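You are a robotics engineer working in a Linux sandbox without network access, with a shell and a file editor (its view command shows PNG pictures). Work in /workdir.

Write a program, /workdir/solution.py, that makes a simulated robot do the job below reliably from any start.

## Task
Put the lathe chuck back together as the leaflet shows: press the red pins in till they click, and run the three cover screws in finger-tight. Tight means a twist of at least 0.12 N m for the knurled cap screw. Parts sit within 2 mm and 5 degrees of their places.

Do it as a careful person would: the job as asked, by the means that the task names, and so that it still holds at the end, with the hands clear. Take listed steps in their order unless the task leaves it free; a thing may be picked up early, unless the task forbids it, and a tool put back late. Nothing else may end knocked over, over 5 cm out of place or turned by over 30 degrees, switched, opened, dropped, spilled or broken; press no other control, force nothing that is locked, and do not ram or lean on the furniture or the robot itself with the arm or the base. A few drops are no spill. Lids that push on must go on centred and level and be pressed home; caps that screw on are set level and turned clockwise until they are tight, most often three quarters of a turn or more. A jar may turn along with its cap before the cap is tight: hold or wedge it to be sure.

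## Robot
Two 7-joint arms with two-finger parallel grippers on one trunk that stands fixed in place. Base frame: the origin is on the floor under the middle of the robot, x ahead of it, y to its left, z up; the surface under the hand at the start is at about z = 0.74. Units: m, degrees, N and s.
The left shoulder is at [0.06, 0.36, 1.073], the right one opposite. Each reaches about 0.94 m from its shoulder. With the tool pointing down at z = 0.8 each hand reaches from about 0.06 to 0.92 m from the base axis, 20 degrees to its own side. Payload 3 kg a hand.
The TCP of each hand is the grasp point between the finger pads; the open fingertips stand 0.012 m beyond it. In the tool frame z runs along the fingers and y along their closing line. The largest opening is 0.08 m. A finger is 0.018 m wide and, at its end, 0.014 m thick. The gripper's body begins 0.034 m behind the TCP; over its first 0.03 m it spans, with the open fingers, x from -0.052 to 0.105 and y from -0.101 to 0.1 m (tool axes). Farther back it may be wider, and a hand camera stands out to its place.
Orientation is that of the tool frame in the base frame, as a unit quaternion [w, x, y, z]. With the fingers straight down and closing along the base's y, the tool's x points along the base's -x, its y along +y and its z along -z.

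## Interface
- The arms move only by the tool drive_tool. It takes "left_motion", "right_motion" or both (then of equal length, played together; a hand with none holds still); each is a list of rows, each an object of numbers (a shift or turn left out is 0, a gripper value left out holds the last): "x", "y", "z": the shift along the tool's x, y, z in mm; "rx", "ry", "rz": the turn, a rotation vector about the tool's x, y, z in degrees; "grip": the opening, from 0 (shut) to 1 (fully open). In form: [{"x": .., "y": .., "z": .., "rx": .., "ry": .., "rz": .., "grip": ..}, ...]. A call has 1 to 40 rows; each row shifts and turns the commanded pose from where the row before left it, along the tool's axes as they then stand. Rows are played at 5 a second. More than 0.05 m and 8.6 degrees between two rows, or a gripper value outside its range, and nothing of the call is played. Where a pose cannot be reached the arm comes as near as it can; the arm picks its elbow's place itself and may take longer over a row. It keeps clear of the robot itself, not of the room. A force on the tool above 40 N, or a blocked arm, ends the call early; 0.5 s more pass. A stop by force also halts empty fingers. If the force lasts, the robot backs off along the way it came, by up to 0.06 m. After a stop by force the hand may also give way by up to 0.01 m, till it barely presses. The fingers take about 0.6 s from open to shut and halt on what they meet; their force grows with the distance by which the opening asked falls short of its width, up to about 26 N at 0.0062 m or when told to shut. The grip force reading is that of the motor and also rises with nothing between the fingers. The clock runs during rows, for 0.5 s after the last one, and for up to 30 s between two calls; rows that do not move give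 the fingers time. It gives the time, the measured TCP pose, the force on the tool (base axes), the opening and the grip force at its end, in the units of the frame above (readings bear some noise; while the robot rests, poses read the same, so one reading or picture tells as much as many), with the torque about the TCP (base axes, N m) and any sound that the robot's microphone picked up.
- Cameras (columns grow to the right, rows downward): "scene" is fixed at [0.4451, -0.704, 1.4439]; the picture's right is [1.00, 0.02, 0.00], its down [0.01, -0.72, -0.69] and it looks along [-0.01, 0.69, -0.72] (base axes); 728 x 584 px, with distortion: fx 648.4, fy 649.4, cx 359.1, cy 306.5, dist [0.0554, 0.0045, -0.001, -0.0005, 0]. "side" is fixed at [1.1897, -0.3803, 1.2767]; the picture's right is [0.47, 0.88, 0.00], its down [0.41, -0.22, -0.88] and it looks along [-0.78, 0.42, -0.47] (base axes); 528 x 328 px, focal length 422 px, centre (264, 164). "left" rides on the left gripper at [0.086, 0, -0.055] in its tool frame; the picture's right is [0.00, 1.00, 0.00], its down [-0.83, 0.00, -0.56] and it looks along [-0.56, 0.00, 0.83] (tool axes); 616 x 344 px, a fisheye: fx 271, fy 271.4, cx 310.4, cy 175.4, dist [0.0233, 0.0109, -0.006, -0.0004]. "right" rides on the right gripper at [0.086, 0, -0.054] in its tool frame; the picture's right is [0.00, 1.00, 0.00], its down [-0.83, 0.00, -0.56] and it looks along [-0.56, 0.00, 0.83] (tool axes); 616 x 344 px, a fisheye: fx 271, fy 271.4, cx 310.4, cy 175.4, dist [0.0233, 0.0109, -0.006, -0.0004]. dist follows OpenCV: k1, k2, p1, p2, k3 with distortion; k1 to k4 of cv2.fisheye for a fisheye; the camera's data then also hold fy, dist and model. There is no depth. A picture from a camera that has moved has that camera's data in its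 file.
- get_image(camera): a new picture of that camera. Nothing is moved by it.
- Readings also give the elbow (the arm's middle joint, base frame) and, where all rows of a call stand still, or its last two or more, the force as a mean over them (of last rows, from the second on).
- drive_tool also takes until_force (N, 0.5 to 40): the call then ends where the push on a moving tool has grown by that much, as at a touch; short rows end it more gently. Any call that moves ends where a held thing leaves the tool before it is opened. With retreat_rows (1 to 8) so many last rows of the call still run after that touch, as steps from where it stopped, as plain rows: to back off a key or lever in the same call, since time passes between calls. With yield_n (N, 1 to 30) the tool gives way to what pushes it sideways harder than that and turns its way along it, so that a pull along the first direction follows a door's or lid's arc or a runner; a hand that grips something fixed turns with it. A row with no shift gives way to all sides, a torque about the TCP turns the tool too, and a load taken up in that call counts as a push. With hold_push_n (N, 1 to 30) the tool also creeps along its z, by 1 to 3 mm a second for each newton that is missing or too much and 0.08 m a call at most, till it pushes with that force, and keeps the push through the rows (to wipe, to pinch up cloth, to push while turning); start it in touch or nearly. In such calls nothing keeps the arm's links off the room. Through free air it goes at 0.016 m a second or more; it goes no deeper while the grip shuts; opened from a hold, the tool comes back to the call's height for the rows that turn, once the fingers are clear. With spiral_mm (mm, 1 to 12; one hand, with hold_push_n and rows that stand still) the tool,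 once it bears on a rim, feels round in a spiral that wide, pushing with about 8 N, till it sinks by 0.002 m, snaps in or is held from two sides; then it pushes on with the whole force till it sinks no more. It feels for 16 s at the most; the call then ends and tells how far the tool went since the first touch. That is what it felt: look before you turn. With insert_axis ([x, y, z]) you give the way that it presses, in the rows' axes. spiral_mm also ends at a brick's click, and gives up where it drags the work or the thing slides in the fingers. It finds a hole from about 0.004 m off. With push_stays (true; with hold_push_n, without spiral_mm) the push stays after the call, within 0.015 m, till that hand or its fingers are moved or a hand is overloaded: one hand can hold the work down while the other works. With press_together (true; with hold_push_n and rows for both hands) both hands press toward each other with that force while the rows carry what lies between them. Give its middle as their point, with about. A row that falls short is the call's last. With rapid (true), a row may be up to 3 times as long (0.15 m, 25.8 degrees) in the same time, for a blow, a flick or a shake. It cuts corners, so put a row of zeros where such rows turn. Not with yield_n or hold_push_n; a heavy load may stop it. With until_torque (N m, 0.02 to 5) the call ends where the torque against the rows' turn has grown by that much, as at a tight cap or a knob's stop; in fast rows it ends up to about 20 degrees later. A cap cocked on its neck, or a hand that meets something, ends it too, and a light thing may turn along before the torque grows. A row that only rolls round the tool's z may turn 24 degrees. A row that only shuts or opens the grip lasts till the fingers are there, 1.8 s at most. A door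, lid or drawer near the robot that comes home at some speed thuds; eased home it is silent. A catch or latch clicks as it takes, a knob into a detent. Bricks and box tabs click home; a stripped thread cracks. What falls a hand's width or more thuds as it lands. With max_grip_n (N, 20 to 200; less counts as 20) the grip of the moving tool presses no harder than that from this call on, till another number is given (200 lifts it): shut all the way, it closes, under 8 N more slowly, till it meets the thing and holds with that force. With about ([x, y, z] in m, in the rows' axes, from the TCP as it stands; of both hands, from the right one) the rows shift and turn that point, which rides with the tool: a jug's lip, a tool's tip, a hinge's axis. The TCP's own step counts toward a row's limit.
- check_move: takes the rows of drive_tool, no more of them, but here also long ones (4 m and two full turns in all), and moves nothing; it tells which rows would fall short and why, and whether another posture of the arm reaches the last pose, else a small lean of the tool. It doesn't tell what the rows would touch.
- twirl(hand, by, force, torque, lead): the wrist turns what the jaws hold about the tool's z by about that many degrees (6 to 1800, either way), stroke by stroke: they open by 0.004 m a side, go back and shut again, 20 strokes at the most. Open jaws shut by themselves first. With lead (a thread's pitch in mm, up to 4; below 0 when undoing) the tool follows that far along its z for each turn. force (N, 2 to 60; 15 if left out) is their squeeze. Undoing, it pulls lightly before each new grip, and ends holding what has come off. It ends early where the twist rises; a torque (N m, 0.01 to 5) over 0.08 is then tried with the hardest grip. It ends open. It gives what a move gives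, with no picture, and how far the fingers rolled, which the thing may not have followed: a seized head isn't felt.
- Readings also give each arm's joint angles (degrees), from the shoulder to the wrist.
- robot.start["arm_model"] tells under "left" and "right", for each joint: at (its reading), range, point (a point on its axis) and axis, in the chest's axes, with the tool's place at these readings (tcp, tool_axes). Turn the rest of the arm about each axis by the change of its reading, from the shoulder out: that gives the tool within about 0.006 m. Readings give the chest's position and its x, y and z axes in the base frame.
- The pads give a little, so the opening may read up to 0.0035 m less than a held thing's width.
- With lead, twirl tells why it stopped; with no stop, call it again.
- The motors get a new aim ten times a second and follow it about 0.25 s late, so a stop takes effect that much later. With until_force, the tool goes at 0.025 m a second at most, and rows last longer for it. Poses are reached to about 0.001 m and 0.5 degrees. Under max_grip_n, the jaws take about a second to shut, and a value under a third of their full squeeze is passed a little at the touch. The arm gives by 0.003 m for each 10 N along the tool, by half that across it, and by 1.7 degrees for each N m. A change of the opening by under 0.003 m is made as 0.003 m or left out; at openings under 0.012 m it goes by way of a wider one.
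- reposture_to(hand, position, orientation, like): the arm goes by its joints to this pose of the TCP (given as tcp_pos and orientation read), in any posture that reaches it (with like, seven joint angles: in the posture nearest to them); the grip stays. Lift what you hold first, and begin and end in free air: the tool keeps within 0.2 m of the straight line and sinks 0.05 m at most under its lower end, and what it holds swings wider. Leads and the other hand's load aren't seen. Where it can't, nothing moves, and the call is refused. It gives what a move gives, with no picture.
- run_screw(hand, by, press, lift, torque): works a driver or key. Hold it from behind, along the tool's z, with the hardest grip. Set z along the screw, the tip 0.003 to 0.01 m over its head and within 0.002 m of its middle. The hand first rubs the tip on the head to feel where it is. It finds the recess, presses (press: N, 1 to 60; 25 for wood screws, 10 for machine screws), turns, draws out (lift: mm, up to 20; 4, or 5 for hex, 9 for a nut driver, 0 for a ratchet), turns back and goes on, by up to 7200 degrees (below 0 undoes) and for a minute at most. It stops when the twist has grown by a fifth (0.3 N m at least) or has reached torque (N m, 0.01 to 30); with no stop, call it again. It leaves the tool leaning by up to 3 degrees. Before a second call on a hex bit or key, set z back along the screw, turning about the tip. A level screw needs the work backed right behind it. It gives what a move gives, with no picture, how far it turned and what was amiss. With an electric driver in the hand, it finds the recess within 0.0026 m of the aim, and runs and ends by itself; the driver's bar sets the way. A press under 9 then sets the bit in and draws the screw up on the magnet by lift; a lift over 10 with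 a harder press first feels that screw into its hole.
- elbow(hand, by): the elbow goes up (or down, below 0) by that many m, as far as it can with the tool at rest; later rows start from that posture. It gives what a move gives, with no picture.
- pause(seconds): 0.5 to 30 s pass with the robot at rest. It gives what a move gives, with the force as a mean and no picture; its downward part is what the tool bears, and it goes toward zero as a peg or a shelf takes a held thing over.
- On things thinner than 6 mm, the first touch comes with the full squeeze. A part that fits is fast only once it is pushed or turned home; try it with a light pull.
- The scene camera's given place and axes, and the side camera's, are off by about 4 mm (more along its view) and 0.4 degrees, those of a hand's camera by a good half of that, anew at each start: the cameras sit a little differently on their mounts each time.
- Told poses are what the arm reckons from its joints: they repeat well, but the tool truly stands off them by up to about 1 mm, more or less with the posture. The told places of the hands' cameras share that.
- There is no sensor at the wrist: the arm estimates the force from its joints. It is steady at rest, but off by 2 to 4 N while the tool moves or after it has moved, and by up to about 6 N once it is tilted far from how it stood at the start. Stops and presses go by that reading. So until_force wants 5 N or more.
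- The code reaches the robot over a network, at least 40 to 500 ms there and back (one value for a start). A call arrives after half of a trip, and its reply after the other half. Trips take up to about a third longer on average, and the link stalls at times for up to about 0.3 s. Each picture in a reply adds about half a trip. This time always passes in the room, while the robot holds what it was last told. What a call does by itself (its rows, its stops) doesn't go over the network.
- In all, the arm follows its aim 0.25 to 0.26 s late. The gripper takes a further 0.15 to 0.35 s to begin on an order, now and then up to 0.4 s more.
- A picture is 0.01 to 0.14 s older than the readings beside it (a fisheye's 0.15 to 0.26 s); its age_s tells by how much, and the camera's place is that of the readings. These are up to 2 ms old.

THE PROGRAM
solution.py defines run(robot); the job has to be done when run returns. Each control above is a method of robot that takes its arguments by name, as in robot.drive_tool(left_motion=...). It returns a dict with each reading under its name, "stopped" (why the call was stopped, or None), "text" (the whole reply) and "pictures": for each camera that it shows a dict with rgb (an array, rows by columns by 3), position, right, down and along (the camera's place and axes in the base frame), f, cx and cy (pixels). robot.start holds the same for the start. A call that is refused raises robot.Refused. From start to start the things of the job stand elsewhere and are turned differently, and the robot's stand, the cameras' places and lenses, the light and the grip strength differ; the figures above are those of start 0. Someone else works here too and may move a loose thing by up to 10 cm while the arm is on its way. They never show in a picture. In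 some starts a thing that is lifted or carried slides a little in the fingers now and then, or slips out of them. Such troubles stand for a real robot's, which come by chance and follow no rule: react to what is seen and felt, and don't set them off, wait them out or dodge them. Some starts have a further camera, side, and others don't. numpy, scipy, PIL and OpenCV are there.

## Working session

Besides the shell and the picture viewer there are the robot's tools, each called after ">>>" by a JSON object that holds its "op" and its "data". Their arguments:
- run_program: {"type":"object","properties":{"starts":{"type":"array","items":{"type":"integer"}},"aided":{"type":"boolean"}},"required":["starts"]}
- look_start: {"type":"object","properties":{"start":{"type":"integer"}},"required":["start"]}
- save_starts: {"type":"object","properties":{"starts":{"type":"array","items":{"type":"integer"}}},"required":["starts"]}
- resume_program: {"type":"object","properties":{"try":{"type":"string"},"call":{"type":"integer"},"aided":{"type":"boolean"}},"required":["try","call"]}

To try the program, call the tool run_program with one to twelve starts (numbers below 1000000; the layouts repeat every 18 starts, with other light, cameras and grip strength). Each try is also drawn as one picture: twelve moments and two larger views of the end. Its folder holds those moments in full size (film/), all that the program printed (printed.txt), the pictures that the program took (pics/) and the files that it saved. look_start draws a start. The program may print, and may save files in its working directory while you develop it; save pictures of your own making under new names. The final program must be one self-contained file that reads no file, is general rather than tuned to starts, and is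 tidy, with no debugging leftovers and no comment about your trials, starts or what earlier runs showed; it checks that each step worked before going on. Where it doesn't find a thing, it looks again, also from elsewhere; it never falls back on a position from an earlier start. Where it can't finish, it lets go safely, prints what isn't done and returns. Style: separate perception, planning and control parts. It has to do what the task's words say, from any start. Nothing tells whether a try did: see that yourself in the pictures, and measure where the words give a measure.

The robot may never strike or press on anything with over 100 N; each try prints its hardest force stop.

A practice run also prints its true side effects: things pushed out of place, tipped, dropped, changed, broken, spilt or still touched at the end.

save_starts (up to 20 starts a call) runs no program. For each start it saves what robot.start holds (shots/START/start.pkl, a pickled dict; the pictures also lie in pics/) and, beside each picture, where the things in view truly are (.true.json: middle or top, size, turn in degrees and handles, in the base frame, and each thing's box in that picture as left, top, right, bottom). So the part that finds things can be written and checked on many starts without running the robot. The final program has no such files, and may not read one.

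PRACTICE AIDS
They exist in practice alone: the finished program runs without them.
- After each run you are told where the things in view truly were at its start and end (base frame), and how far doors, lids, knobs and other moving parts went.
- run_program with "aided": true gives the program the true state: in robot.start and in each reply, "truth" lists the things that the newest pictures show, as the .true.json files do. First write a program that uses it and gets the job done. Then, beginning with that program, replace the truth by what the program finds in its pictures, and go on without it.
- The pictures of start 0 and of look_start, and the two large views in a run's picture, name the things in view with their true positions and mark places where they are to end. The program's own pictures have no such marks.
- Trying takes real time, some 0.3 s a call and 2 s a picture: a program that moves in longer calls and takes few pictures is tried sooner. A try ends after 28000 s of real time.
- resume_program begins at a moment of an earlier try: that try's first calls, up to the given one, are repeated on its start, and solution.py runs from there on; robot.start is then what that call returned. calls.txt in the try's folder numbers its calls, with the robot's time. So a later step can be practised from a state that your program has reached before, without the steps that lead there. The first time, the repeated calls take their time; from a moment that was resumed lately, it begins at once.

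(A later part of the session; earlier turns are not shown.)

```bash
cd /workdir && cat src/h_control.py && cat src/f_planning.py
```

```text
# ======================================================================================================
# Control: one arm's moves, grip and camera
# ======================================================================================================

class Link:
    """The robot, and its latest readings."""

    def __init__(self, robot):
        self.robot, self.reply = robot, robot.start

    def heard(self, sound):
        return any(line.startswith("heard") and sound in line for line in self.reply["text"].splitlines())

    def in_reach(self, **motion):
        with suppress(self.robot.Refused):
            return "every row is in reach" in self.robot.check_move(**motion)["text"]
        return False

    def call(self, tool, **arguments):
        try:
            self.reply = getattr(self.robot, tool)(**arguments)
        except self.robot.Refused as refusal:
            raise NoWay("the robot refused a move: %s" % refusal) from refusal
        return self.reply


class Arm:
    def __init__(self, link, planner, side, kinematics):
        self.link, self.planner, self.side, self.kinematics = link, planner, side, kinematics
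        self.sign, self.other, self.parked = 1 if side == "left" else -1, None, False
        self.mount, self.mount_score = CAMERA_MOUNT, 0.0
        self.chuck = None  # the chuck's pose by this arm's own reckoning
        self.load = None  # (shape, pose in the tool's frame) of what it holds
        self.way_out = []  # poses through which it can leave the tight place it is in

    def reading(self, name):
        return np.array(self.link.reply["%s_%s" % (self.side, name)], float)

    @property
    def tool(self):
        w, x, y, z = self.reading("orientation")
        return frame(Rotation.from_quat([x, y, z, w]).as_matrix(), 1000 * self.reading("tcp_pos"))

    @property
    def joints(self):
        return self.reading("joint angles")

    @property
    def opening(self):
        return 1000 * float(self.reading("width"))

    def look(self):
        picture = self.link.robot.get_image(camera=self.side)["pictures"][self.side]
        return View(picture, self.tool, self.mount, self.opening)

    def call(self, tool, **arguments):
        """Runs one of the robot's moves, and tells why it was stopped, if it was."""
        self.parked = False
        stopped = self.link.call(tool, **arguments)["stopped"]
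        for arm in (self, self.other):
            if arm.load and (arm.opening < 2.5 or "(%s hand): the held thing left" % arm.side in (stopped or "")):
                shape, arm.load = arm.load[0], None
                raise Lost("the %s slipped out of the fingers" % shape.name)
        return stopped

    def drive(self, rows, **options):
        return self.call("drive_tool", **{self.side + "_motion": rows}, **options)

    def grip(self, opening):
        if abs(opening - self.opening) > 1.5:
            self.drive([{"grip": float(np.clip(opening / FULL_OPENING, 0, 1))}])

    def close_on(self, width):
        """Shuts the fingers, and tells whether they hold something of this width, or of any if it is None."""
        self.grip(0)
        return self.opening > 2.5 if width is None else -3.2 < self.opening - width < 1

    def release(self, opening):
        """Lets go; tells what twist about the vertical went off the hand. The torque reading drifts while the arm
        moves, but not while only the fingers do."""
        self.load, before = None, self.reading("ft_torque")
        self.grip(opening)
        return (before - self.reading("ft_torque"))[2]

    def rows_through(self, poses):
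        steps = [difference(a, b) for a, b in zip([self.tool] + list(poses), poses)]
        return [dict(zip(("x", "y", "z", "rx", "ry", "rz"), map(float, step))) for step in steps]

    def rows_to(self, goal, step):
        return self.rows_through(in_steps(self.tool, goal, step)) + [{}]

    def unhindered(self, stopped):
        if stopped:
            raise Setback("a move of the %s hand was stopped: %s" % (self.side, stopped))

    def move(self, goal, step=25.0):
        """A straight move through free air."""
        self.unhindered(self.drive(self.rows_to(goal, step)))

    def follow(self, goal):
        """A short straight move towards what the other hand holds out, made only if the whole hand has room for it."""
        joints = self.kinematics.solve(in_steps(self.tool, goal, 15), like=self.joints)[0]
        if self.planner.way_room(self, joints, apart=5) < 0:
            raise NoWay("the %s hand has no room to take it as it is held" % self.side)
        self.move(goal, 15)

    def carry(self, goal):
        """Takes the load to the goal by a low way, gently; tells whether the arm could go such a way."""
        way = self.planner.low_way(self, goal)
        poses = [pose for a, b in zip([self.tool] + way, way) for pose in in_steps(a, b, 1.2 * CARRY_STEP)]
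        for first in range(0, len(poses), 39):
            rows = self.rows_through(poses[first:first + 39]) + [{}]
            if not self.link.in_reach(**{self.side + "_motion": rows}):
                return False
            self.unhindered(self.drive(rows))
        return np.abs(difference(self.tool, goal)).max() < 3

    def settle(self, goal, within=0.8):
        """Moves to a goal nearby and works off what error is left."""
        for gain in (1, 0.7, 0.7):
            error = difference(self.tool, goal)
            if np.linalg.norm(error[:3]) < within and np.linalg.norm(error[3:]) < 0.7 * within:
                break
            self.move(self.tool @ motion(gain * error), 15)

    def feel(self, goal, force, step=3.0):
        """Moves towards the goal until it meets this force; tells how far short of the goal it ended."""
        way, short = unit(place(goal) - place(self.tool)), np.inf
        for _ in range(4):
            stopped = self.drive(self.rows_to(goal, step), until_force=force)
            before, short = short, float((place(goal) - place(self.tool)) @ way)
            if not stopped or short < 1 or before - short < 0.8:
                break
        return short

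    def press_down(self, thrust):
        """Presses nearly as hard as the robot allows, thrusts on by so much if nothing has snapped by then, and comes
        back; tells whether it heard a snap. Under load the arm also shoves sideways, which would bind a part in its
        hole, so every step gives way to the side load."""
        free, gone, snapped = self.reading("force"), np.zeros(3), False
        for _ in range(30):
            force = self.reading("force")
            last = np.linalg.norm(force) > 33
            depth = thrust * (not snapped) if last else np.clip((38 - force[2]) / 7, 1, 3)
            step = vector(*0.2 * (force - free)[:2], -depth)
            stopped = self.drive(self.rows_through([frame(origin=step) @ self.tool]) + [{}] * 3)
            gone, snapped = gone + step, snapped or self.link.heard("snap")
            if stopped or last:
                break
        if not stopped:
            self.move(frame(origin=-gone) @ self.tool, 10)
        return snapped or self.link.heard("snap")

    def search(self, way, force, width):
        """Presses along a direction of the base frame and feels round in a spiral for the hole."""
        self.drive([{}] * 4, hold_push_n=force, spiral_mm=width, insert_axis=list(map(float, way @ self.tool[:3, :3])))

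    def withdraw(self):
        while self.way_out:
            self.move(self.way_out.pop(0), 15)

    def reposture(self, pose, joints):
        x, y, z, w = map(float, Rotation.from_matrix(pose[:3, :3]).as_quat())
        self.unhindered(self.call("reposture_to", hand=self.side, position=list(map(float, place(pose) / 1000)),
                                  orientation=[w, x, y, z], like=list(map(float, joints))))

    def travel(self, goal):
        """Goes to a pose by a planned route, and by another one if the robot refuses that. The arm picks its own
        posture on a straight move, so the route is planned anew from the joints' readings once the hand has risen."""
        if self.load and self.carry(goal):
            return
        refused = []
        for _ in range(16):
            (rise, stops), leg = self.planner.route(self, goal, refused), np.zeros((2, 7))
            try:
                if rise[2, 3] > self.tool[2, 3] + 3:
                    self.move(rise)
                    continue
                for pose, joints in stops:
                    leg = np.array([self.joints, joints])
                    self.reposture(pose, joints)
                if np.abs(difference(self.tool, goal)).max() > 3:
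                    self.move(goal)
                return
            except NoWay:
                refused.append(leg)
        raise NoWay("the robot refuses every way for the %s hand" % self.side)

    def travel_to_any(self, goals):
        for goal in goals:
            with suppress(NoWay):
                return self.travel(goal)
        raise NoWay("the %s hand cannot get there" % self.side)

    def park(self):
        if not self.parked:
            self.travel(downward(vector(400, 470 * self.sign, 1050), 180))
            self.parked = True

    def take_turn(self):
        """Has the other hand make room; if this one hems it in, this one leaves first."""
        try:
            self.other.park()
        except NoWay:
            self.park()
            self.other.park()

    def close_views(self, target, distances, ignore=()):
        """Two pictures of a place from different sides."""
        self.take_turn()
        self.grip(FULL_OPENING)
        views = []
        for _ in range(2):
            self.travel_to_any(self.planner.viewpoints(self, target, views, distances, ignore))
            views.append(self.look())
        return views


# ======================================================================================================
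# Planning: where the hands can be, and how they get there
# ======================================================================================================

class Setback(Exception):
    """A step did not work out; the job looks afresh and tries it again."""


class Lost(Setback):
    """A part has left the fingers, or is not where it was put."""


class NoWay(Setback):
    """A move was not begun, for want of a route or because the robot refused it."""


class NoGrip(Setback):
    """Neither hand has room to take a part where it lies."""


class Kinematics:
    """An arm's joints, from the model that the robot gives at the start."""
    EASY_POSTURE = np.array([15.0, 15, 10, 130, 0, 45, 0])
    STIFFNESS = np.array([0.3, 0.06, 0.3, 0.06, 0.15, 0.06, 0])
    MARGINS = np.array([(10, -10), (8, -8), (10, -10), (15, -7), (10, -10), (8, -8), (14, -14)])

    def __init__(self, start, side):
        model = start["arm_model"][side]
        chest = frame(np.transpose(start["chest axes"]), 1000 * np.array(start["chest position"]))
        self.inward = -1 if side == "left" else 1
        self.rest, self.limits = np.array(model["at"]), np.array(model["range"], float)
        self.pivots = apply(chest, 1000 * np.array(model["point"]))
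        self.axes = unit(np.array(model["axis"]) @ chest[:3, :3].T)
        self.tool = chest @ frame(np.transpose(model["tool_axes"]), 1000 * np.array(model["tcp"]))

    def forward(self, joints):
        """The tool poses, and the joints' pivots and axes, for a stack of postures."""
        carried, pivots, axes = frame() * np.ones((len(joints), 1, 1)), [], []
        for pivot, axis, angle in zip(self.pivots, self.axes, (joints - self.rest).T):
            pivots.append(apply(carried, pivot))
            axes.append(carried[:, :3, :3] @ axis)
            carried = carried @ frame(origin=pivot) @ turn(axis, angle) @ frame(origin=-pivot)
        return carried @ self.tool, np.stack(pivots, 1), np.stack(axes, 1)

    def solve(self, goals, like=EASY_POSTURE):
        """A posture near this one for each goal, and whether it gets there well within the joints' ranges."""
        joints = np.tile(like, (len(goals), 1))
        (low, high), middle = (self.limits + self.MARGINS).T, self.limits[6].mean()
        joints[:, 6] = self.twist_to(goals, joints)
        for step in range(40):
            tools, pivots, axes = self.forward(joints)
            twist = Rotation.from_matrix(goals[:, :3, :3] @ np.swapaxes(tools[:, :3, :3], 1, 2)).as_rotvec()
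            error = np.hstack([place(goals) - place(tools), 300 * twist])
            jacobian = np.radians(np.dstack([np.cross(axes, place(tools)[:, None] - pivots), 300 * axes]))
            ease = (like - joints) * self.STIFFNESS * (step < 28)
            change = self.joint_step(jacobian, error, ease)
            free = ~(((joints <= low) & (change < 0)) | ((joints >= high) & (change > 0))) | (np.arange(7) == 6)
            change = self.joint_step(jacobian * free[..., None], error, ease * free)
            joints += change * np.minimum(1, 20 / (np.abs(change).max(1, keepdims=True) + 1e-9))
            joints[:, :6] = np.clip(joints[:, :6], low[:6], high[:6])
            joints[:, 6] = middle + wrap(joints[:, 6] - middle)
        return joints, (np.linalg.norm(error, axis=1) < 1.5) & (joints[:, 6] > low[6]) & (joints[:, 6] < high[6])

    @staticmethod
    def joint_step(jacobian, error, ease):
        """The change of the joints nearest to `ease` that takes the tool's error away."""
        gain = jacobian @ np.linalg.inv(np.swapaxes(jacobian, 1, 2) @ jacobian + 0.03 * np.eye(6))
        return ease + (gain @ (error - (ease[:, None] @ jacobian)[:, 0])[..., None])[..., 0]

    def twist_to(self, goals, joints):
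        tools, _, axes = self.forward(joints)
        step = inverse(tools) @ goals
        roll = np.degrees(np.arctan2(step[:, 1, 0] - step[:, 0, 1], step[:, 0, 0] + step[:, 1, 1]))
        return joints[:, 6] + roll * np.sign((axes[:, 6] * axis_of(tools)).sum(1))

    def strain(self, joints):
        return np.abs((joints - self.EASY_POSTURE) * self.STIFFNESS).sum(-1) / 10

    def cramp(self, joints):
        """How near the wrist is to the end of its roll, and the elbow to being folded up or stretched out."""
        roll_left, elbow = np.abs(joints[..., 6, None] - self.limits[6]).min(-1), joints[..., 3]
        cramp = 0.8 * ramp(roll_left, 40, 14) + 2.5 * ramp(elbow, 150, 168) + 3 * ramp(elbow, 50, 28)
        return np.where(elbow < 28, np.inf, cramp)

    def link_balls(self, joints):
        """The centres of balls of LINK_RADIUS that hold the forearm, which bulges to one side of the wrist."""
        _, pivots, axes = self.forward(joints)
        line = pivots[:, 4:5] + np.linspace(0, 1, 6)[:, None] * (pivots[:, 3:4] - pivots[:, 4:5])
        return np.hstack([line, line[:, :3] + self.inward * vector(62, 58, 40)[:, None] * axes[:, 5:6]])


LINK_RADIUS, WRIST_RADIUS, BASE_RADIUS, GREATEST_STRAIN = 68.0, 47.0, 125.0, 3.0
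CARRY_HEIGHT, CARRY_STEP = 25.0, 12.0  # how far a load keeps over the table, and how far it goes in a row
# The gripper's body, the camera on its strut, and what stands out from the wrist, in the tool's frame.
HAND_BOXES = [((-21, -102, -55), (21, 102, -35)), ((-27, -102, -126), (27, 102, -55)),
              ((-52, -19, -78), (-27, 19, -44)), ((72, -13, -84), (108, 13, -49)), ((27, -6, -98), (72, 6, -69)),
              ((-33, -40, -110), (33, 40, -78)), ((-33, 30, -157), (33, 94, -112))]


def box_points(low, high, spacing):
    counts = 1 + np.ceil(np.subtract(high, low) / spacing).astype(int)
    points = vector(*combinations(*map(np.linspace, low, high, counts)))
    return points[box_distance(points, low, high) > -0.1]


def hand_balls(opening, load=None):
    """Points on the hand, and on the part (shape, pose in the hand) it carries, with the room each is to keep."""
    fingers = np.vstack([box_points(low, high, 6 if high[2] > 0 else 11) for low, high in finger_boxes(opening)])
    angle, back = combinations(np.arange(0, 360, 30), np.linspace(-110, -260, 5))
    rest = [box_points(low, high, 19 if high[2] > -50 else 36) for low, high in HAND_BOXES]
    points = np.vstack([fingers] + rest + [WRIST_RADIUS * heading(angle) + vector(z=back)])
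    room = np.interp(points[:, 2], (-200, -35, -34, PAD_BACK - 1, PAD_BACK), (8, 3, 2, 2, 0.8))
    if load:
        carried = apply(load[1], load[0].skin[::2])
        points, room = np.vstack([points, carried]), np.r_[room, np.zeros(len(carried))]
    return points, room


def tracks(start, end, centre):
    """Curves from start to end as seen from above: straight, bowed to either side, and round the centre."""
    share, ends = np.linspace(0, 1, 60), np.array([start, end]) - centre
    (first, last), (outer, inner) = np.degrees(np.arctan2(ends[:, 1], ends[:, 0])), level_distance(ends, 0)
    aside = np.sqrt(share * (1 - share))[:, None] * unit(np.cross(Z, end - start))
    for bow in (0, -100, 100) if inner > 30 else (0,):
        yield start + share[:, None] * (end - start) + bow * aside
    for sweep, bend in product(((last - first) % 360, (last - first) % -360), (1, 3)) if inner > 30 else ():
        yield centre + (inner + (outer - inner) * (1 - share[:, None]) ** bend) * heading(first + sweep * share)


def paces(going, turning):
    """How far the hand has gone along its track and through its turn, row by row, given the rows that each takes:
    both at once, or with the turn made at the start, halfway or at the end."""
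    gone, turned, both = (np.linspace(0, 1, 2 + int(rows)) for rows in (going, turning, max(going, turning)))
    yield both, both
    for halt in (0, 0.5, 1):
        before, after = gone[gone < halt], gone[gone > halt]
        yield np.r_[before, np.full(len(turned), halt), after], np.pad(turned, (len(before), len(after)), "edge")


class Planner:
    def __init__(self, scene, shoulders):
        self.scene, self.shoulders = scene, shoulders

    def room(self, tools, opening, ignore=(), load=None):
        """For each tool pose, the room to spare towards the things on the table, and towards the table."""
        points, keep = hand_balls(opening, load)
        placed = apply(tools, points)
        clearance = np.min([self.scene.clearance(placed, ignore)]
                           + [level_distance(placed, shoulder) - BASE_RADIUS for shoulder in self.shoulders], 0)
        return (clearance - keep).min(-1), (placed[..., 2] - TABLE - keep).min(-1)

    def link_room(self, arm, joints):
        centres = arm.kinematics.link_balls(joints)
        return np.minimum(self.scene.clearance(centres), centres[..., 2] - TABLE).min(-1) - LINK_RADIUS

    def costs(self, arm, tools, opening, ignore=(), load=None, wish=8.0):
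        """What each tool pose costs in tightness and strain (infinite where it cannot be taken), and its posture."""
        cost, joints = np.full(len(tools), np.inf), np.zeros((len(tools), 7))
        room, above = np.hstack([np.zeros((2, 0))] + [self.room(tools[i:i + 200], opening, ignore, load)
                                                      for i in range(0, len(tools), 200)])
        free = (room > 0) & (above > -0.1) & (place(tools)[:, 1] * arm.sign > -270)
        if free.any():
            joints[free], reached = arm.kinematics.solve(tools[free])
            strain = arm.kinematics.strain(joints[free])
            reached &= (strain < GREATEST_STRAIN) & (self.link_room(arm, joints[free]) > 0)
            tightness = arm.kinematics.cramp(joints[free]) + 4 * ramp(room[free], wish, 0) ** 2
            cost[free] = np.where(reached, strain + tightness, np.inf)
        return cost, joints

    def lifts(self, arm, pose):
        """The pose and those straight above it that the arm can take, as (pose, posture)."""
        poses = raised(pose, np.array([0, 25, 50, 80, 130, 200, 280]))
        poses = poses[poses[:, 2, 3] <= max(pose[2, 3], 1100)]
        joints, reached = arm.kinematics.solve(poses)
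        clear = self.room(poses, arm.opening, load=arm.load)[0] > 0
        reached &= clear & (arm.kinematics.strain(joints) < GREATEST_STRAIN)
        count = 1 + int(np.cumprod(reached[1:]).sum())
        return list(zip(poses[:count], joints[:count]))

    def route(self, arm, goal, refused):
        """The pose to which the hand is to rise straight up, and the stops (pose, posture) through which it goes on
        by the joints; the last lies straight above the goal. No leg is like one of those refused."""
        def usable(leg):
            return all(np.abs(leg - other).max() > 7 for other in refused) and self.leg_room(arm, *leg) > margin

        above = np.array([pose for pose, _ in self.lifts(arm, arm.tool)])
        rises = list(zip(above, [arm.joints, *arm.kinematics.solve(above, like=arm.joints)[0][1:]]))
        ends = sorted(product(rises, self.lifts(arm, goal)), key=lambda pair: sum(pose[2, 3] for pose, _ in pair))
        turning = downward(vector(*combinations([430], (150 * arm.sign, 330 * arm.sign), (950, 1070))), 180)
        detours = [[]] + [[stop] for stop in zip(turning, arm.kinematics.solve(turning)[0])]
        for margin, between in product((15, 6), detours):
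            for rise, fall in ends:
                stops = [rise] + between + [fall]
                if all(usable(np.array([a[1], b[1]])) for a, b in zip(stops, stops[1:])):
                    return rise[0], stops[1:]
        raise NoWay("there is no clear way for the %s hand" % arm.side)

    def low_way(self, arm, goal):
        """Poses that take the load to the goal as low as there is room, round the chuck rather than over it,
        so that a part which slips has not far to fall. There are none if the arm cannot go any such way."""
        def risk(way):
            return np.square(way[:, 2, 3] - TABLE).sum()

        best, least = [], np.inf
        for way in sorted(self.level_ways(arm, goal), key=risk):
            if risk(way) < least and self.lift_clear(arm, way) and risk(way) < least and self.passable(arm, way):
                best, least = list(way) + [goal], risk(way)
        return best

    def level_ways(self, arm, goal):
        """Ways to the goal with no regard to what stands between; the hand turns as it would going by the joints."""
        change = arm.kinematics.solve(goal[None])[0][0] - arm.joints
        ends = np.maximum([arm.tool[2, 3], goal[2, 3]], TABLE + CARRY_HEIGHT + FINGERTIP)
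        for track in tracks(place(arm.tool), place(goal), place(self.scene.chuck)):
            length = np.r_[0, np.cumsum(level_distance(track[1:], track[:-1]) + 1e-6)]
            for gone, turned in paces(length[-1] / CARRY_STEP, np.abs(change).max() / 6):
                way = arm.kinematics.forward(arm.joints + turned[:, None] * change)[0]
                way[:, :3, 3] = vector(*(np.interp(gone * length[-1], length, track[:, i]) for i in (0, 1)), ends.min())
                way[[0, -1], 2, 3] = ends
                yield way

    def lift_clear(self, arm, way):
        """Raises a way, with gentle slopes, until hand and load clear everything; tells whether that worked."""
        heights, rows = way[:, 2, 3], np.arange(len(way))
        at_start = max(self.room(arm.tool[None], arm.opening, load=arm.load)[0][0], 1.5)
        low, wish = rows, np.minimum(at_start + (rows - 2) / 3, 5)
        while len(low) and heights.max() < 1000:
            room, above = self.room(raised(way[low], -10), arm.opening, load=arm.load)
            lacking = np.maximum(wish[low] - room, CARRY_HEIGHT - 10 - above)
            heights[low] += np.where(lacking > 0, np.maximum(lacking + 0.5, 5), 0)
            low = low[lacking > 0]
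        heights[:] = (heights - CARRY_STEP / 2 * np.abs(rows - rows[:, None])).max(1)
        return len(low) == 0

    def passable(self, arm, way):
        joints, reached = arm.kinematics.solve(way)
        smooth = np.abs(np.diff(np.vstack([arm.joints, joints]), axis=0)).max() < 60
        return smooth and reached.all() and self.way_room(arm, joints) > 0

    def leg_room(self, arm, start, end):
        return self.way_room(arm, np.linspace(start, end, 6 + int(np.abs(end - start).max() / 7)))

    def way_room(self, arm, joints, apart=10):
        """The least room to spare, in any of these postures, towards the table, its things and the other arm."""
        tools = arm.kinematics.forward(joints)[0]
        room, above = self.room(tools, arm.opening, load=arm.load)
        other, hand = arm.other, apply(tools, hand_balls(arm.opening)[0][::2])
        to_hand = cKDTree(apply(other.tool, hand_balls(other.opening)[0])).query(hand)[0].min()
        to_links = cKDTree(other.kinematics.link_balls(other.joints[None])[0]).query(hand)[0].min() - LINK_RADIUS
        return min(room.min(), above.min() - 15, self.link_room(arm, joints).min(), to_hand - apart, to_links)

    def viewpoints(self, arm, target, earlier, distances, ignore):
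        """The best tool poses from which the camera has a clear, close view of the target, unlike the earlier views."""
        yaw, pitch, distance = combinations(np.arange(0, 360, 30), (-22, 0, 18, 34), distances)
        tools = downward(np.zeros(3), yaw, pitch)
        cameras = tools @ arm.mount
        eyes = target - distance[:, None] * axis_of(cameras)
        tools = frame(origin=eyes - place(cameras)) @ tools
        cost, joints = self.costs(arm, raised(tools, -18), FULL_OPENING, wish=15)
        cost += 6 * ramp(self.scene.sight(eyes, target, ignore), 6, 0)
        cost += distance / 40 + np.abs(pitch) / 25 + np.abs(joints - arm.joints).max(1) / 120
        for view in earlier:
            cost += 6 * ramp(angle_between(eyes - target, place(view.pose) - target), 45, 15)
        return [tools[i] for i in np.argsort(cost)[:9:3] if np.isfinite(cost[i])]
```

```bash
cd /workdir && sed -n 1,130p src/i_job.py
```

```text
# ======================================================================================================
# The job
# ======================================================================================================

class Job:
    ATTEMPTS = 11
    # Rounds of places for the left camera, mirrored for the right one: x, y, and the tool's yaw and pitch.
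    OVERVIEWS = [[(420, 200, 180, 20), (660, 330, 180, 20)], [(600, 30, 180, 30), (430, 400, 180, 28)],
                 [(380, 10, 180, 15), (670, 220, 150, 22)]]

    def __init__(self, robot):
        link, self.scene = Link(robot), Scene()
        kinematics = {side: Kinematics(robot.start, side) for side in ("left", "right")}
        self.planner = Planner(self.scene, [model.pivots[0] for model in kinematics.values()])
        self.left, self.right = self.arms = [Arm(link, self.planner, *item) for item in kinematics.items()]
        self.left.other, self.right.other = self.right, self.left
        self.seats = ([Seat(GEAR), Seat(RING)] + [Seat(shape, angle) for shape in (PINION, PIN) for angle in PIN_ANGLES]
                      + [Seat(COVER, SCREW_ANGLES[0])] + [Seat(SCREW, angle) for angle in SCREW_ANGLES])

    def run(self):
        for seat in self.seats:
            earlier = self.seats[:self.seats.index(seat)]
            if all(other.done or other.shape is seat.shape for other in earlier):
                self.persist(seat)
        self.clear_hands()
        for seat in self.seats:
            if not seat.done:
                print("Not done: the %s at %d degrees round the chuck." % (seat.shape.name, seat.angle))
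        if all(seat.done for seat in self.seats):
            print("The chuck is together: the pins are pressed home and the screws are tight.")

    def persist(self, seat):
        """Fits one part, looking afresh and trying again after each setback."""
        lost = False
        for attempt in range(self.ATTEMPTS):
            try:
                if attempt:
                    self.recover(seat, attempt, lost)
                elif not self.scene.loose(seat.shape):
                    self.survey(seat.shape, rounds=1)
                return self.fit(seat)
            except (Setback, ValueError) as setback:  # numpy raises ValueError on a picture with nothing to fit
                print("Setback with the %s: %s." % (seat.shape.name, setback))
                lost = isinstance(setback, Lost)
        self.clear_hands()

    def recover(self, seat, attempt, lost):
        """Frees the hands, and looks for a part that is astray: on the chuck if it may be there, then on the table."""
        holding = any(arm.load for arm in self.arms)
        at_chuck = any(self.scene.over_chuck(place(arm.tool), 50) for arm in self.arms)
        lost = self.clear_hands() or lost
        astray = seat.part is None and (lost or not holding)
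        may_be_on_chuck = self.left.chuck is not None and (lost and at_chuck or attempt % 4 == 0)
        if astray and may_be_on_chuck and self.search_chuck(seat):
            return
        if seat.part is None and (astray or not self.scene.loose(seat.shape)):
            self.survey(seat.shape, rounds=1 + attempt // 3)

    def clear_hands(self):
        """Leaves tight places, lays down what the hands hold, and parks them; tells whether a part got lost in that."""
        lost = False
        for action in (self.back_out, self.empty_hand, Arm.park, self.let_go):
            for arm in sorted(self.arms, key=lambda arm: arm.load is not None):
                try:
                    action(arm)
                except Setback as setback:
                    print("Setback while clearing the hands: %s." % setback)
                    lost = lost or isinstance(setback, Lost)
        return lost

    @staticmethod
    def back_out(arm):
        if arm.load is None and arm.way_out and arm.opening > 2.5:
            arm.grip(min(arm.opening + 7, FULL_OPENING))
        arm.withdraw()

    def empty_hand(self, arm):
        if arm.load:
            arm.take_turn()
            self.set_down(arm)

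    @staticmethod
    def let_go(arm):
        """The last resort for a load: it is lowered where the hand is, until it touches."""
        if arm.load:
            arm.way_out = [arm.tool]
            arm.feel(raised(arm.tool, TABLE - arm.tool[2, 3]), 6, 10)
            arm.release(min(arm.opening + 10, FULL_OPENING))
            arm.withdraw()

    # ---- looking ----

    def survey(self, needed, rounds):
        """Looks over the table, from further places as long as the chuck or the part needed is missing."""
        wanted, views = Counter(seat.shape for seat in self.seats if seat.part is None), []
        if self.scene.chuck is None:
            for arm in self.arms:
                if arm.tool[2, 3] < 1060:
                    arm.move(raised(arm.tool, 1070 - arm.tool[2, 3]))
        for done, spots in enumerate(self.OVERVIEWS, 1):
            for arm in sorted(self.arms, key=lambda arm: arm.parked):
                views += self.overview(arm, spots)
            read_scene(self.scene, views, wanted)
            if done >= rounds and self.scene.loose(needed) and self.scene.leaflet is not None:
                break
        if not self.scene.loose(needed):
            raise Setback("it is nowhere to be seen")
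        for arm in sorted(self.arms, key=lambda arm: arm.parked):
            if arm.chuck is None:
                self.measure_chuck(arm)

    @staticmethod
    def overview(arm, spots):
        arm.take_turn()
        arm.grip(FULL_OPENING)
        views = []
        for x, y, yaw, pitch in spots:
            tool = downward(np.zeros(3), yaw * arm.sign, pitch)
            arm.travel(frame(origin=vector(x, y * arm.sign, 1145) - place(tool @ arm.mount)) @ tool)
            views.append(arm.look())
        if arm.mount_score < 0.65:
            fit = calibrate_mount(views)
            if fit.score > arm.mount_score:
                arm.mount, arm.mount_score = fit.pose, fit.score
        for view in views:
            view.mount = arm.mount
        return views

    def measure_chuck(self, arm):
        """Each arm measures the chuck for itself, so that its own errors drop out."""
```

```bash
cd /workdir && cat src/d_scene.py && cat dev/x_leaf.py && cat dev/dz3.py && cat dev/tail.py && cat dev/build.py
```

```text
# ======================================================================================================
# Perception: what stands where on the table
# ======================================================================================================

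class Part:
    """A part of the job, where it was last seen, and whether it has been put in its place."""

    def __init__(self, shape, pose, fitted=False):
        self.shape, self.pose, self.fitted = shape, pose, fitted

    @property
    def centre(self):
        return apply(self.pose, self.shape.middle * Z)


class Scene:
    """The chuck (from the middle of its rim), the parts block, the leaflet and the parts."""

    def __init__(self):
        self.chuck = self.block = self.leaflet = self.free_table = None
        self.back_wall = 900.0  # the x beyond which the bench's back and its shelves stand
        self.parts = []
        self.dismissed = []  # (shape, place) where a close look found no such part
        self.troubles = []  # places where fetching a part went wrong
        self.misses = []  # tool poses in which the fingers got no hold

    def loose(self, shape):
        return [part for part in self.parts if part.shape is shape and not part.fitted]

    def trouble_with(self, part):
        return sum(level_distance(part.centre, spot) < 20 for spot in self.troubles)

    def easiest(self, shape):
        """The loose part of this kind that has given the least trouble and lies nearest to the chuck."""
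        return min(self.loose(shape),
                   key=lambda part: (self.trouble_with(part), level_distance(part.centre, place(self.chuck))))

    def support(self, points):
        """The height of the table, chuck or block under the points."""
        height = np.full(np.shape(points)[:-1], TABLE)
        if self.chuck is not None:
            discs = [part for part in self.parts if part.fitted and isinstance(part.shape, Disc)]
            for part in [Part(CHUCK, self.chuck)] + discs:
                top = part.shape.top_at(level_distance(points, place(part.pose)))
                height = np.maximum(height, part.pose[2, 3] + top)
        if self.block is not None:
            local = apply(inverse(self.block), points)
            over = (np.abs(local[..., :2]) < np.array(BLOCK_SIZE) / 2).all(-1)
            height = np.where(over, TABLE + np.where(local[..., 0] > BLOCK_RISER, *BLOCK_STEPS[::-1]), height)
        return height

    def clearance(self, points, ignore=()):
        """The distance from each point to the nearest thing that stands on the table, up to about 60 mm.
        Until the table has been seen, the leaflet may stand anywhere on its far side."""
        flat = points.reshape(-1, 3)
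        room = np.minimum(self.back_wall - flat[:, 0], 200)
        if self.chuck is None:
            room = np.minimum(room, np.maximum(flat[:, 2] - TABLE - LEAFLET_SIZE[2], 450 - flat[:, 0]))
        for pose, extent, distance in self.obstacles(ignore):
            near = np.flatnonzero((flat[:, 2] < pose[2, 3] + extent + 60)
                                  & (np.abs(flat[:, :2] - place(pose)[:2]) < extent + 60).all(1))
            if len(near):
                room[near] = np.minimum(room[near], distance(apply(inverse(pose), flat[near])))
        return room.reshape(points.shape[:-1])

    def sight(self, eyes, target, ignore=()):
        """How far the line of sight from each eye to the target keeps from the things on the table."""
        line = target + np.linspace(0.06, 0.7, 22)[:, None] * (eyes - target)[..., None, :]
        return self.clearance(line, ignore).min(-1)

    def over_chuck(self, point, margin=0.0):
        return self.chuck is not None and level_distance(point, place(self.chuck)) < RIM_RADIUS + margin

    def obstacles(self, ignore):
        if self.chuck is not None:
            yield self.chuck, PLATE_RADIUS, chuck_distance
        if self.block is not None:
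            yield self.block, BLOCK_SIZE[1], block_distance
        if self.leaflet is not None:
            yield self.leaflet, LEAFLET_SIZE[2], leaflet_distance
        for part in self.parts:
            if part not in ignore:
                yield part.pose, max(part.shape.radius, part.shape.tip), part.shape.distance


def chuck_distance(points):
    clamps = [box_distance(apply(turn(Z, -angle), points), (RIM_RADIUS, -8, PLATE_TOP), (97, 8, PLATE_TOP + 12))
              for angle in SCREW_ANGLES]
    return np.min(clamps + [tube_distance(points, -RIM_HEIGHT, PLATE_TOP, PLATE_RADIUS),
                            tube_distance(points, PLATE_TOP, CAVITY_FLOOR, RIM_RADIUS),
                            tube_distance(points, PLATE_TOP, 0, RIM_RADIUS, CAVITY_RADIUS),
                            tube_distance(points, PLATE_TOP, HUB_TOP, HUB_RADIUS)], 0)


def block_distance(points):
    x, y = np.array(BLOCK_SIZE) / 2
    rails = [box_distance(points, (-69, side - 11, 0), (-38, side + 11, RAIL_HEIGHT)) for side in CRADLE_PLACES]
    return np.min(rails + [box_distance(points, (-x, -y, 0), (x, y, BLOCK_STEPS[0])),
                           box_distance(points, (BLOCK_RISER, -y, 0), (x, y, BLOCK_STEPS[1]))], 0)


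def leaflet_distance(points):
    """The margin shrinks towards the leaflet's foot, so that fingertips may get at a part that lies against it."""
    half, height = LEAFLET_SIZE[0] / 2, LEAFLET_SIZE[2]
    off_face = ((np.abs(points[:, 0]) - half) * height + points[:, 2] * half) / np.hypot(half, height)
    margin = np.interp(points[:, 2], (0, 40), (-4, 2))
    return np.max([off_face, np.abs(points[:, 1]) - LEAFLET_SIZE[1] / 2, points[:, 2] - height], 0) - margin


def hull_mask(view, points):
    mask = np.zeros(view.rgb.shape[:2], np.uint8)
    cv2.fillConvexPoly(mask, cv2.convexHull(view.project(points).round().astype(np.int32)), 1)
    return mask


def hidden_mask(view, scene):
    """Where the fingers, the leaflet and the chuck's body hide the table in a picture."""
    rows, columns = np.indices(view.rgb.shape[:2])
    tip = view.project(apply(view.tool, vector(PAD_HALF, view.opening / 2 - 6, FINGERTIP + 4)))
    mask = ((rows > tip[1]) & (np.abs(columns - view.centre[0]) > tip[0] - view.centre[0])).astype(np.uint8)
    if scene.chuck is not None:
        rim = (RIM_RADIUS + 3) * heading(np.arange(0, 360, 10))
        mask |= hull_mask(view, apply(scene.chuck, np.vstack([rim + 2 * Z, rim + (PLATE_TOP + 12) * Z])))
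    if scene.leaflet is not None:
        depth, width, height = LEAFLET_SIZE
        up, side = combinations(np.linspace(0, 1, 8), (-1, 1))
        for along in np.linspace(-width / 2 + 17, width / 2 - 17, 11):
            mask |= hull_mask(view, apply(scene.leaflet, np.vstack(
                [vector(side * (depth / 2 * (1 - up) + 5), along + end, up * (height + 6)) for end in (-23, 23)])))
    return mask


class Chart:
    """The views laid together as seen from straight above, and how far each cell looks like each kind of surface."""
    CELL = 2.5
    GRID = vector(*np.meshgrid(np.arange(150, 1150, CELL), np.arange(-720, 720, CELL), indexing="ij"))

    def __init__(self, views, scene, height):
        self.points = self.GRID + vector(z=height)
        total, weights = 0, 1e-6
        for view in views:
            pixels, sight = view.project(self.points), place(view.pose) - self.points
            seen = view.in_picture(pixels) & (view.sample(pixels, hidden_mask(view, scene) * np.float32(1)) == 0)
            tone = tone_of(view.rgb)
            around = cv2.medianBlur(np.clip(45 * tone[..., 2], 0, 255).astype(np.uint8), 41) / np.float32(45)
            layers = view.sample(pixels, np.dstack([tone, tone[..., 2] - around]))
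            layers[..., :3] -= self.table_tone(layers[seen][:, :3])
            weight = seen * (400 * sight[..., 2] / (sight ** 2).sum(-1)) ** 4
            total, weights = total + layers * weight[..., None], weights + weight
        red, blue, light, contrast = np.moveaxis(total / weights[..., None], -1, 0)
        warm = ramp(red - blue, 0.10, 0.22)
        self.table = (weights > 1e-3) * (1 - warm) * ramp(-red - blue, 0.42, 0.22) * ramp(light, -0.9, -0.5)
        on_table = self.table_top()
        red, blue, contrast, warm = red * on_table, blue * on_table, contrast * on_table, warm * on_table
        self.red = ramp(red + blue, 0.2, 0.6)
        self.green = ramp(-red - blue, 0.22, 0.42)
        self.orange = ramp(np.minimum(red, -blue), 0.22, 0.36)
        self.beige = ramp(-blue, 0.21, 0.27) * ramp(red, 0.08, 0.16) * (1 - self.orange)
        self.grey = warm * ramp(-blue, 0.29, 0.23) * (1 - self.red)
        self.pale, self.dusky = self.grey * ramp(light, -0.6, -0.2), self.grey * ramp(light, 0.1, -0.25)
        self.dark = ramp(contrast, -0.15, -0.65) * (1 - self.red) * (1 - self.green) * (1 - self.orange)
        self.table *= on_table * (1 - self.dark)

    def table_top(self):
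        """The cells within the table's outline."""
        solid = cv2.morphologyEx((self.table > 0.5).astype(np.uint8), cv2.MORPH_OPEN, np.ones((15, 15), np.uint8))
        if solid.any():
            cv2.fillConvexPoly(solid, cv2.convexHull(cv2.findNonZero(solid)), 1)
        return solid

    @staticmethod
    def table_tone(tones):
        """The table is the large, bright, blue surface."""
        tones = tones[tones[:, 2] > np.percentile(tones[:, 2], 90) - 0.9]
        blueness = tones[:, 1] - tones[:, 0]
        return np.median(tones[blueness > np.percentile(blueness, 92) - 0.14], 0)

    def mean(self, layer, region, extent, yaw=0.0):
        """The mean of a layer over a region, given as a test of (x, y), laid on every cell in turn."""
        steps = np.arange(-int(extent / self.CELL), int(extent / self.CELL) + 1) * self.CELL
        local = apply(turn(Z, -yaw), vector(*np.meshgrid(steps, steps, indexing="ij")))
        kernel = region(local[..., 0], local[..., 1]).astype(np.float32)
        return cv2.filter2D(layer.astype(np.float32), -1, kernel / kernel.sum(), borderType=cv2.BORDER_CONSTANT)

    def ring_mean(self, layer, inner, outer):
        return self.mean(layer, lambda x, y: (np.hypot(x, y) >= inner) & (np.hypot(x, y) <= outer), outer)

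    def box_mean(self, layer, x_range, half_width, yaw):
        return self.mean(layer, lambda x, y: (x >= x_range[0]) & (x <= x_range[1]) & (np.abs(y) <= half_width),
                         np.hypot(np.abs(x_range).max(), half_width), yaw)

    def peaks(self, score_at, least, count, apart, yaws=(0.0,)):
        """The best places by a score that may depend on the yaw, as poses on the chart's surface."""
        scores = np.array([score_at(yaw) for yaw in yaws[:len(yaws) if count > 0 else 1]])
        best, found = scores.max(0), []
        while len(found) < count and best.max() > least:
            cell = np.unravel_index(best.argmax(), best.shape)
            found.append(upright(self.points[cell], yaws[scores[:, cell[0], cell[1]].argmax()]))
            best[level_distance(self.points, self.points[cell]) < apart] = 0
        return found


ON_TABLE = (8, 8, 0.5, 0.01, 0.01, 5)


def likeliest(shape, views, guesses, known, reach):
    """The best of some guesses at a thing on the table, or where it was known to be if none of them fits."""
    guesses = list(guesses) + ([] if known is None else [known])
    fit = best_fit(shape, views, guesses, ON_TABLE, reach) if guesses else None
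    return fit.pose if fit and fit.score > shape.least_score else known


def find_leaflet(views, chart, known):
    front, half = -LEAFLET_SIZE[0] / 2, LEAFLET_SIZE[1] / 2

    def score(yaw):
        foot = chart.box_mean(chart.pale, (front, front + 40), half, yaw)
        return 2 * foot - chart.box_mean(chart.pale, (front - 30, front + 40), half + 30, yaw) - 0.5
    guesses = [peak @ shift(y=along) for peak in chart.peaks(score, 0.25, 2, 80, np.arange(-40, 41, 4))
               for along in range(-60, 61, 20)]
    return likeliest(LEAFLET, views, guesses, known, 8)


def find_block(views, chart, known):
    x, y = np.array(BLOCK_SIZE) / 2
    peaks = chart.peaks(lambda yaw: chart.box_mean(chart.beige, (-x, x), y, yaw), 0.45, 1, 1, range(0, 180, 6))
    guesses = [raised(peak, TABLE - peak[2, 3]) @ turn(Z, yaw) for peak in peaks for yaw in (0, 180, -4, 176, 4, 184)]
    return likeliest(BLOCK, views, guesses, known, 5)


def find_chuck(views, scene):
    chart = Chart(views, scene, TABLE + RIM_HEIGHT)
    score = chart.ring_mean(chart.pale, 50, RIM_RADIUS) - chart.ring_mean(chart.pale, 105, 135)
    guesses = [peak @ shift(*nudge) @ turn(Z, yaw) for peak in chart.peaks(lambda _: score, 0.25, 2, 100)
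               for nudge in ((0, 0), (12, 0), (-12, 0), (0, 12), (0, -12)) for yaw in (0, 30)]
    if not guesses:
        return None
    centred = best_fit(CHUCK, views, guesses, (10, 10, 1, 0.01, 0.01, 5), reach=7)
    fit = best_fit(CHUCK, views, centred.pose @ turn(Z, np.arange(0, 120, 5)), (2, 2, 1, 0.01, 0.01, 3), reach=2.5)
    return fit.pose if fit.score > 0.17 else None


def cradles(block):
    """The poses in which the block's three cradles hold a pinion."""
    return block @ lying(vector(-66.3, CRADLE_PLACES, CRADLE_HEIGHT), 0)


def find_discs(views, chart, wanted):
    def band(layer, inner, outer):
        return chart.ring_mean(layer, inner, outer) - chart.ring_mean(layer, outer + 7, outer + 16)

    shining = np.maximum(chart.orange, chart.beige)
    scores = {GEAR: lambda: band(np.maximum(chart.dusky, 0.6 * chart.grey), 24, 47),
              RING: lambda: np.maximum(band(chart.orange, 20, 26),
                                       band(shining, 20, 26) - chart.ring_mean(shining, 0, 14)),
              COVER: lambda: chart.ring_mean(chart.green, 18, 50)}
    for shape in wanted:
        yaws = np.arange(0, 120, 12) if shape is COVER else [0]
        guesses = [raised(peak, -7) @ turn(Z, yaw)
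                   for peak in chart.peaks(lambda _: scores[shape](), 0.2, 3, 60) for yaw in yaws]
        fit = best_fit(shape, views, guesses, (6, 6, 3, 3, 3, 6)) if guesses else None
        if fit and fit.score > shape.least_score:
            yield Part(shape, fit.pose)


def find_rods(chart, scene, wanted):
    """The likeliest places of the pinions, pins and screws. A close look has to tell how each one lies."""
    def away_from(parts, gap):
        return np.min([np.ones(chart.points.shape[:2])] + [
            part.shape.distance(apply(inverse(part.pose), chart.points)) > gap for part in parts], 0)

    def guesses(shape, score_at, least, apart, yaws=(0.0,)):
        doubt = 0.6 ** sum(level_distance(chart.points, spot) < 12 for kind, spot in scene.dismissed if kind is shape)
        count = wanted.get(shape, 0) - sum(part.shape is shape for part in found)
        return [Part(shape, lying(place(peak), yaw_of(peak)) @ shift(z=-shape.middle))
                for peak in chart.peaks(lambda yaw: doubt * clear * score_at(yaw), least, count, apart, yaws)]

    plain = chuck_distance(apply(inverse(scene.chuck), chart.points)) > 3
    steel, found = np.maximum(chart.grey, chart.dark), []
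    if scene.block is not None:
        cradled = [Part(PINION, pose) for pose in cradles(scene.block)]
        found += [part for part in cradled if (steel - 0.55)[away_from([part], -1) == 0].sum() > 0]
        plain = plain * away_from(cradled, 9)
        on_block = apply(inverse(scene.block), chart.points)[..., :2]
        off_outline = np.abs((np.abs(on_block) - np.array(BLOCK_SIZE) / 2).max(-1))
        steel = np.where(off_outline < 9, chart.dark, steel)
        for hole in apply(scene.block, BLOCK_HOLES):
            plain = plain * (level_distance(chart.points, hole) > 7)
    bare = np.maximum(chart.table, scene.support(chart.points) > TABLE)
    clear = away_from(scene.parts, 3) * ramp(chart.ring_mean(bare, 14, 45), 0.25, 0.5)
    clear *= chart.points[..., 0] < scene.back_wall - 30
    bar = steel * away_from(found, 9) * (level_distance(chart.points, place(scene.chuck)) > PLATE_RADIUS + 2)
    standing = 0.3 * ramp(chart.ring_mean(bar * plain * (1 - chart.red), 0, 8), 0.2, 0.7)
    found += guesses(PINION, lambda yaw: np.maximum(
        1.3 * chart.box_mean(bar, (-21, 21), 7, yaw) - 0.8 * chart.box_mean(bar, (-32, 32), 20, yaw), standing),
        0.15, 35, range(0, 180, 15))
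    dark = chart.dark * plain * away_from(found, 4)
    found += guesses(PIN, lambda _: chart.ring_mean(chart.red, 0, 5), 0.12, 14)
    return found + guesses(SCREW, lambda _: chart.ring_mean(dark, 0, 8) - chart.ring_mean(dark, 18, 26) / 2, 0.15, 18)


def read_scene(scene, views, wanted):
    """Brings the scene up to date from overview pictures. `wanted` tells how many of each part are still loose."""
    known, scene.leaflet = scene.leaflet, None
    chart = Chart(views, scene, TABLE)
    scene.leaflet = find_leaflet(views, chart, known)
    if scene.chuck is None:
        scene.back_wall = max((chart.table_top() * chart.points[..., 0]).max() - 20, scene.back_wall)
        scene.chuck = find_chuck(views, scene)
    if scene.chuck is None:
        return
    scene.block = find_block(views, Chart(views, scene, TABLE + np.mean(BLOCK_STEPS)), scene.block)
    chart = Chart(views, scene, scene.support(Chart.GRID) + 7)
    scene.free_table = chart.points[chart.ring_mean(chart.table, 0, 45) > 0.93] * [1, 1, 0] + TABLE * Z
    scene.parts = [part for part in scene.parts if part.fitted or scene.over_chuck(part.centre)]
    scene.parts += find_discs(views, chart, [shape for shape in (GEAR, RING, COVER) if shape in wanted])
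    scene.parts += find_rods(chart, scene, wanted)


def run(robot):
    J = Job(robot); sc, P, arm = J.scene, J.planner, J.left
    J.survey(GEAR, 1)
    arm.take_turn(); arm.grip(0)
    print('leaflet', place(sc.leaflet), yaw_of(sc.leaflet))
    y, pitch = combinations(np.arange(60, 201, 20), (30, 36, 42, 48))
    tools = sc.leaflet @ pinch(vector(-LEAFLET_SIZE[0] / 2 - 14, y, 14), 0, pitch)
    cost = approach_costs(P, arm, tools, 0) + y / 100
    k = cost.argmin(); tool = tools[k]; print('chosen', y[k], pitch[k], cost[k], place(tool))
    arm.travel(raised(tool, HOVER)); arm.move(tool, 10); arm.look()
    way = axis_of(sc.leaflet, 0)
    for d in (10, 16, 22, 30, 40):
        st = arm.drive(arm.rows_to(frame(origin=d * way) @ tool, 2) + [{}] * 2, until_force=8)
        print(d, (place(arm.tool) - place(tool)) @ way, arm.reading('force'), st and st[:90])
        if st: break
    arm.look(); arm.move(tool, 10); arm.move(raised(tool, HOVER)); arm.park()
    J.survey(GEAR, 1)
    print('leaflet', place(sc.leaflet), yaw_of(sc.leaflet))
from dz2 import *
for s in map(int,sys.argv[1:]):
    J,S=sample(s,12,0); L0=J.scene.leaflet.copy()
    for part,d,y in S:
        J.scene.leaflet=L0
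        a=best(J,part,*fine(part,range(0,360,15),(-22,-11,0,6,12,18,25,34,45),(-5.5,0,5.5),(5.5,7,8.5,9.8)))
        if a[1]: continue
        J.scene.parts.append(part)
        try: arm,tool=plan_leaflet_push(J.planner,J.arms,part)
        except Setback as e: print(s,d,y,e); J.scene.parts.remove(part); continue
        J.scene.parts.remove(part)
        loc=inverse(L0)@tool; yp=loc[1,3]; pts=apply(loc,hand_balls(0)[0]); dist=leaflet_distance(pts)+np.interp(pts[:,2],(0,40),(-4,2)); gap=dist.min()/.94
        D=LEAFLET_PUSH-gap; c=D/(1+yp**2/52600); J.scene.leaflet=L0@shift(c)@turn(Z,-np.degrees(c*yp/52600))
        t=time.time()
        try: g=plan_grasp(J.planner,J.arms,part,J.seats[-1]); r='OK'
        except Setback: r='--'
        b=(0,True) if r=='OK' else best(J,part,*fine(part,range(0,360,10),range(12,55,3),(-6.5,0),(7,8.5,9.8)))
        print(s,part.shape.name[-3:],'d%2d y%4d'%(d,y),arm.side,'push off %4d h%3d pitch %d gap %.1f first z %.0f'%(yp-apply(inverse(L0),part.centre)[1],loc[2,3],angle_between(axis_of(tool),-Z),gap,hand_balls(0)[0][dist.argmin(),2]),'mid %.0f'%c,r,'fine %5.1f %s'%b[:2],flush=True)


# ---- development hooks (not in the final program) ----
import pickle as _pk, time as _time, traceback as _tb
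_REC={'views':[],'fits':[]}; _LOG=[]; _DEPTH=[0]; _LINK=[None]
np.set_printoptions(precision=2,suppress=True,linewidth=200)
def log(*a):
    t=_LINK[0].reply.get('time',0) if _LINK[0] else 0
    _LOG.append('%6.1f '%t+' '.join(str(round(float(x),2)) if isinstance(x,(float,np.floating)) else str(x) for x in a))
def _flush():
    open('log.txt','w').write('\n'.join(_LOG)+'\n'); _pk.dump(_REC,open('rec.pkl','wb'))
_N=[0]
_call=Link.call
def _lcall(self,tool,**kw):
    _LINK[0]=self; _N[0]+=1
    try: r=_call(self,tool,**kw)
    except Setback as e: log('#%d'%_N[0],'REFUSED',tool,kw if tool!='drive_tool' else '',e); raise
    side=kw.get('hand') or ('left' if 'left_motion' in kw else 'right'); rows=kw.get(side+'_motion',[])
    opt={k:v for k,v in kw.items() if k not in ('left_motion','right_motion','hand','position','orientation','like','insert_axis')}
    import re
    extra=[re.sub(r'stopped in row (\d+) \(\w+ hand\): the (force on the tool changed|torque).*',r'STOP\1',l)[:200] for l in r['text'].split('\n') if l and not l.startswith(('left_','right_','time','chest','left joints','right joints','stops so far'))]
    log(' #%d'%_N[0],side[0],'J' if tool!='drive_tool' else 'g' if 'grip' in rows[0] else 'm%d'%len(rows),np.round(1000*np.array(r[side+'_tcp_pos']),1),'F',np.round(r[side+'_force'],1),'w',1000*r[side+'_width'],np.round(r[side+'_joint angles']).astype(int) if tool!='drive_tool' else 'j7 %d'%r[side+'_joint angles'][6],' '.join('%s=%s'%(k[-6:],v) for k,v in opt.items()),' | '.join(extra))
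    return r
Link.call=_lcall
_TRUTH=[None]
def _look(self):
    r=self.link.robot.get_image(camera=self.side); _TRUTH[0]=r.get('truth')
    v=View(r['pictures'][self.side],self.tool,self.mount,self.opening); _REC['views'][-1]['load']=self.load and (self.load[0].name,self.load[1]); return v
Arm.look=_look
_View=View.__init__
def _vinit(self,picture,tool,mount,opening):
    _View(self,picture,tool,mount,opening); _N[0]+=1; self.id=len(_REC['views'])
    _REC['views'].append(dict(call=_N[0],tool=tool,opening=opening,told=np.array([picture[k] for k in ('right','down','along','position')]),truth=_TRUTH[0]))
View.__init__=_vinit
def _wrapfit(fn):
    def f(shape,views,guess,spread,*a,**k):
        _DEPTH[0]+=1
        try: r=fn(shape,views,guess,spread,*a,**k)
        finally: _DEPTH[0]-=1
        if _DEPTH[0]==0:
            g=np.array(guess); one=g if g.ndim==2 else None
            _REC['fits'].append(dict(fn=fn.__name__,shape=shape.name,views=[(v.id,v.tool,v.mount,v.opening) for v in views],guess=g,spread=spread,a=a,k=k,pose=r.pose,score=r.score))
            log('FIT%d'%(len(_REC['fits'])-1),shape.name,'pics',[_REC['views'][v.id]['call'] for v in views],'at',place(r.pose),'axis',axis_of(r.pose),'score',r.score,'moved' if one is not None else '',difference(one,r.pose) if one is not None else '')
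        return r
    return f
fit_shape=_wrapfit(fit_shape); best_fit=_wrapfit(best_fit)
_sb=Setback.__init__
def _sbinit(self,*a): _sb(self,*a); log('SETBACK',*a)
Setback.__init__=_sbinit
_run=run
def run(robot):
    t=_time.process_time()
    try: _run(robot)
    except Exception: log(_tb.format_exc()); print(_tb.format_exc()[-900:])
    finally:
        _flush(); print('cpu %.0f'%(_time.process_time()-t),'calls',_N[0],'pics',len(_REC['views']))
_hh=Job.head_height
def _height(self,arm,seat,yaw):
    h=_hh(self,arm,seat,yaw); log('NOTE height',h); return h
Job.head_height=_height
_rel=Arm.release
def _release(self,o):
    t=_rel(self,o)
    if sys._getframe(1).f_code.co_name=='tighten': log('NOTE twist',t,sys._getframe(1).f_locals['length'])
    return t
import sys
Arm.release=_release
_lw=Planner.low_way
def _lowway(self,arm,goal):
    t=_time.process_time(); w=_lw(self,arm,goal)
    log('CARRY',arm.load[0].name,'to',place(goal),'n',len(w),'z',np.array([p[2,3] for p in w[::4]]).round().astype(int),'cpu',_time.process_time()-t); return w
Planner.low_way=_lowway
_ir=Link.in_reach
def _inreach(self,**m):
    ok=_ir(self,**m)
    if not ok: log('CARRY NOT IN REACH',self.robot.check_move(**m)['text'][:400].replace('\n',' | '))
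    return ok
Link.in_reach=_inreach
_rp=Arm.reposture
def _reposture(self,pose,joints):
    a=self.joints; room=self.planner.leg_room(self,a,joints); _rp(self,pose,joints)
    log('LEG room',room,'with true end',self.planner.leg_room(self,a,self.joints),'off like',np.abs(self.joints-joints).max())
Arm.reposture=_reposture
import sys,glob
mode=sys.argv[1] if len(sys.argv)>1 else 'debug'
src=''.join(open(f).read() for f in sorted(glob.glob('/workdir/src/*.py'))).rstrip()+'\n'
if mode not in ('debug','final'): src+='\n\n'+open(f'/workdir/dev/{mode}.py').read()
if mode!='final': src+=open('/workdir/dev/tail.py').read()
compile(src,'solution.py','exec'); open('/workdir/solution.py','w').write(src); print(mode,src.count('\n'),'lines')
```

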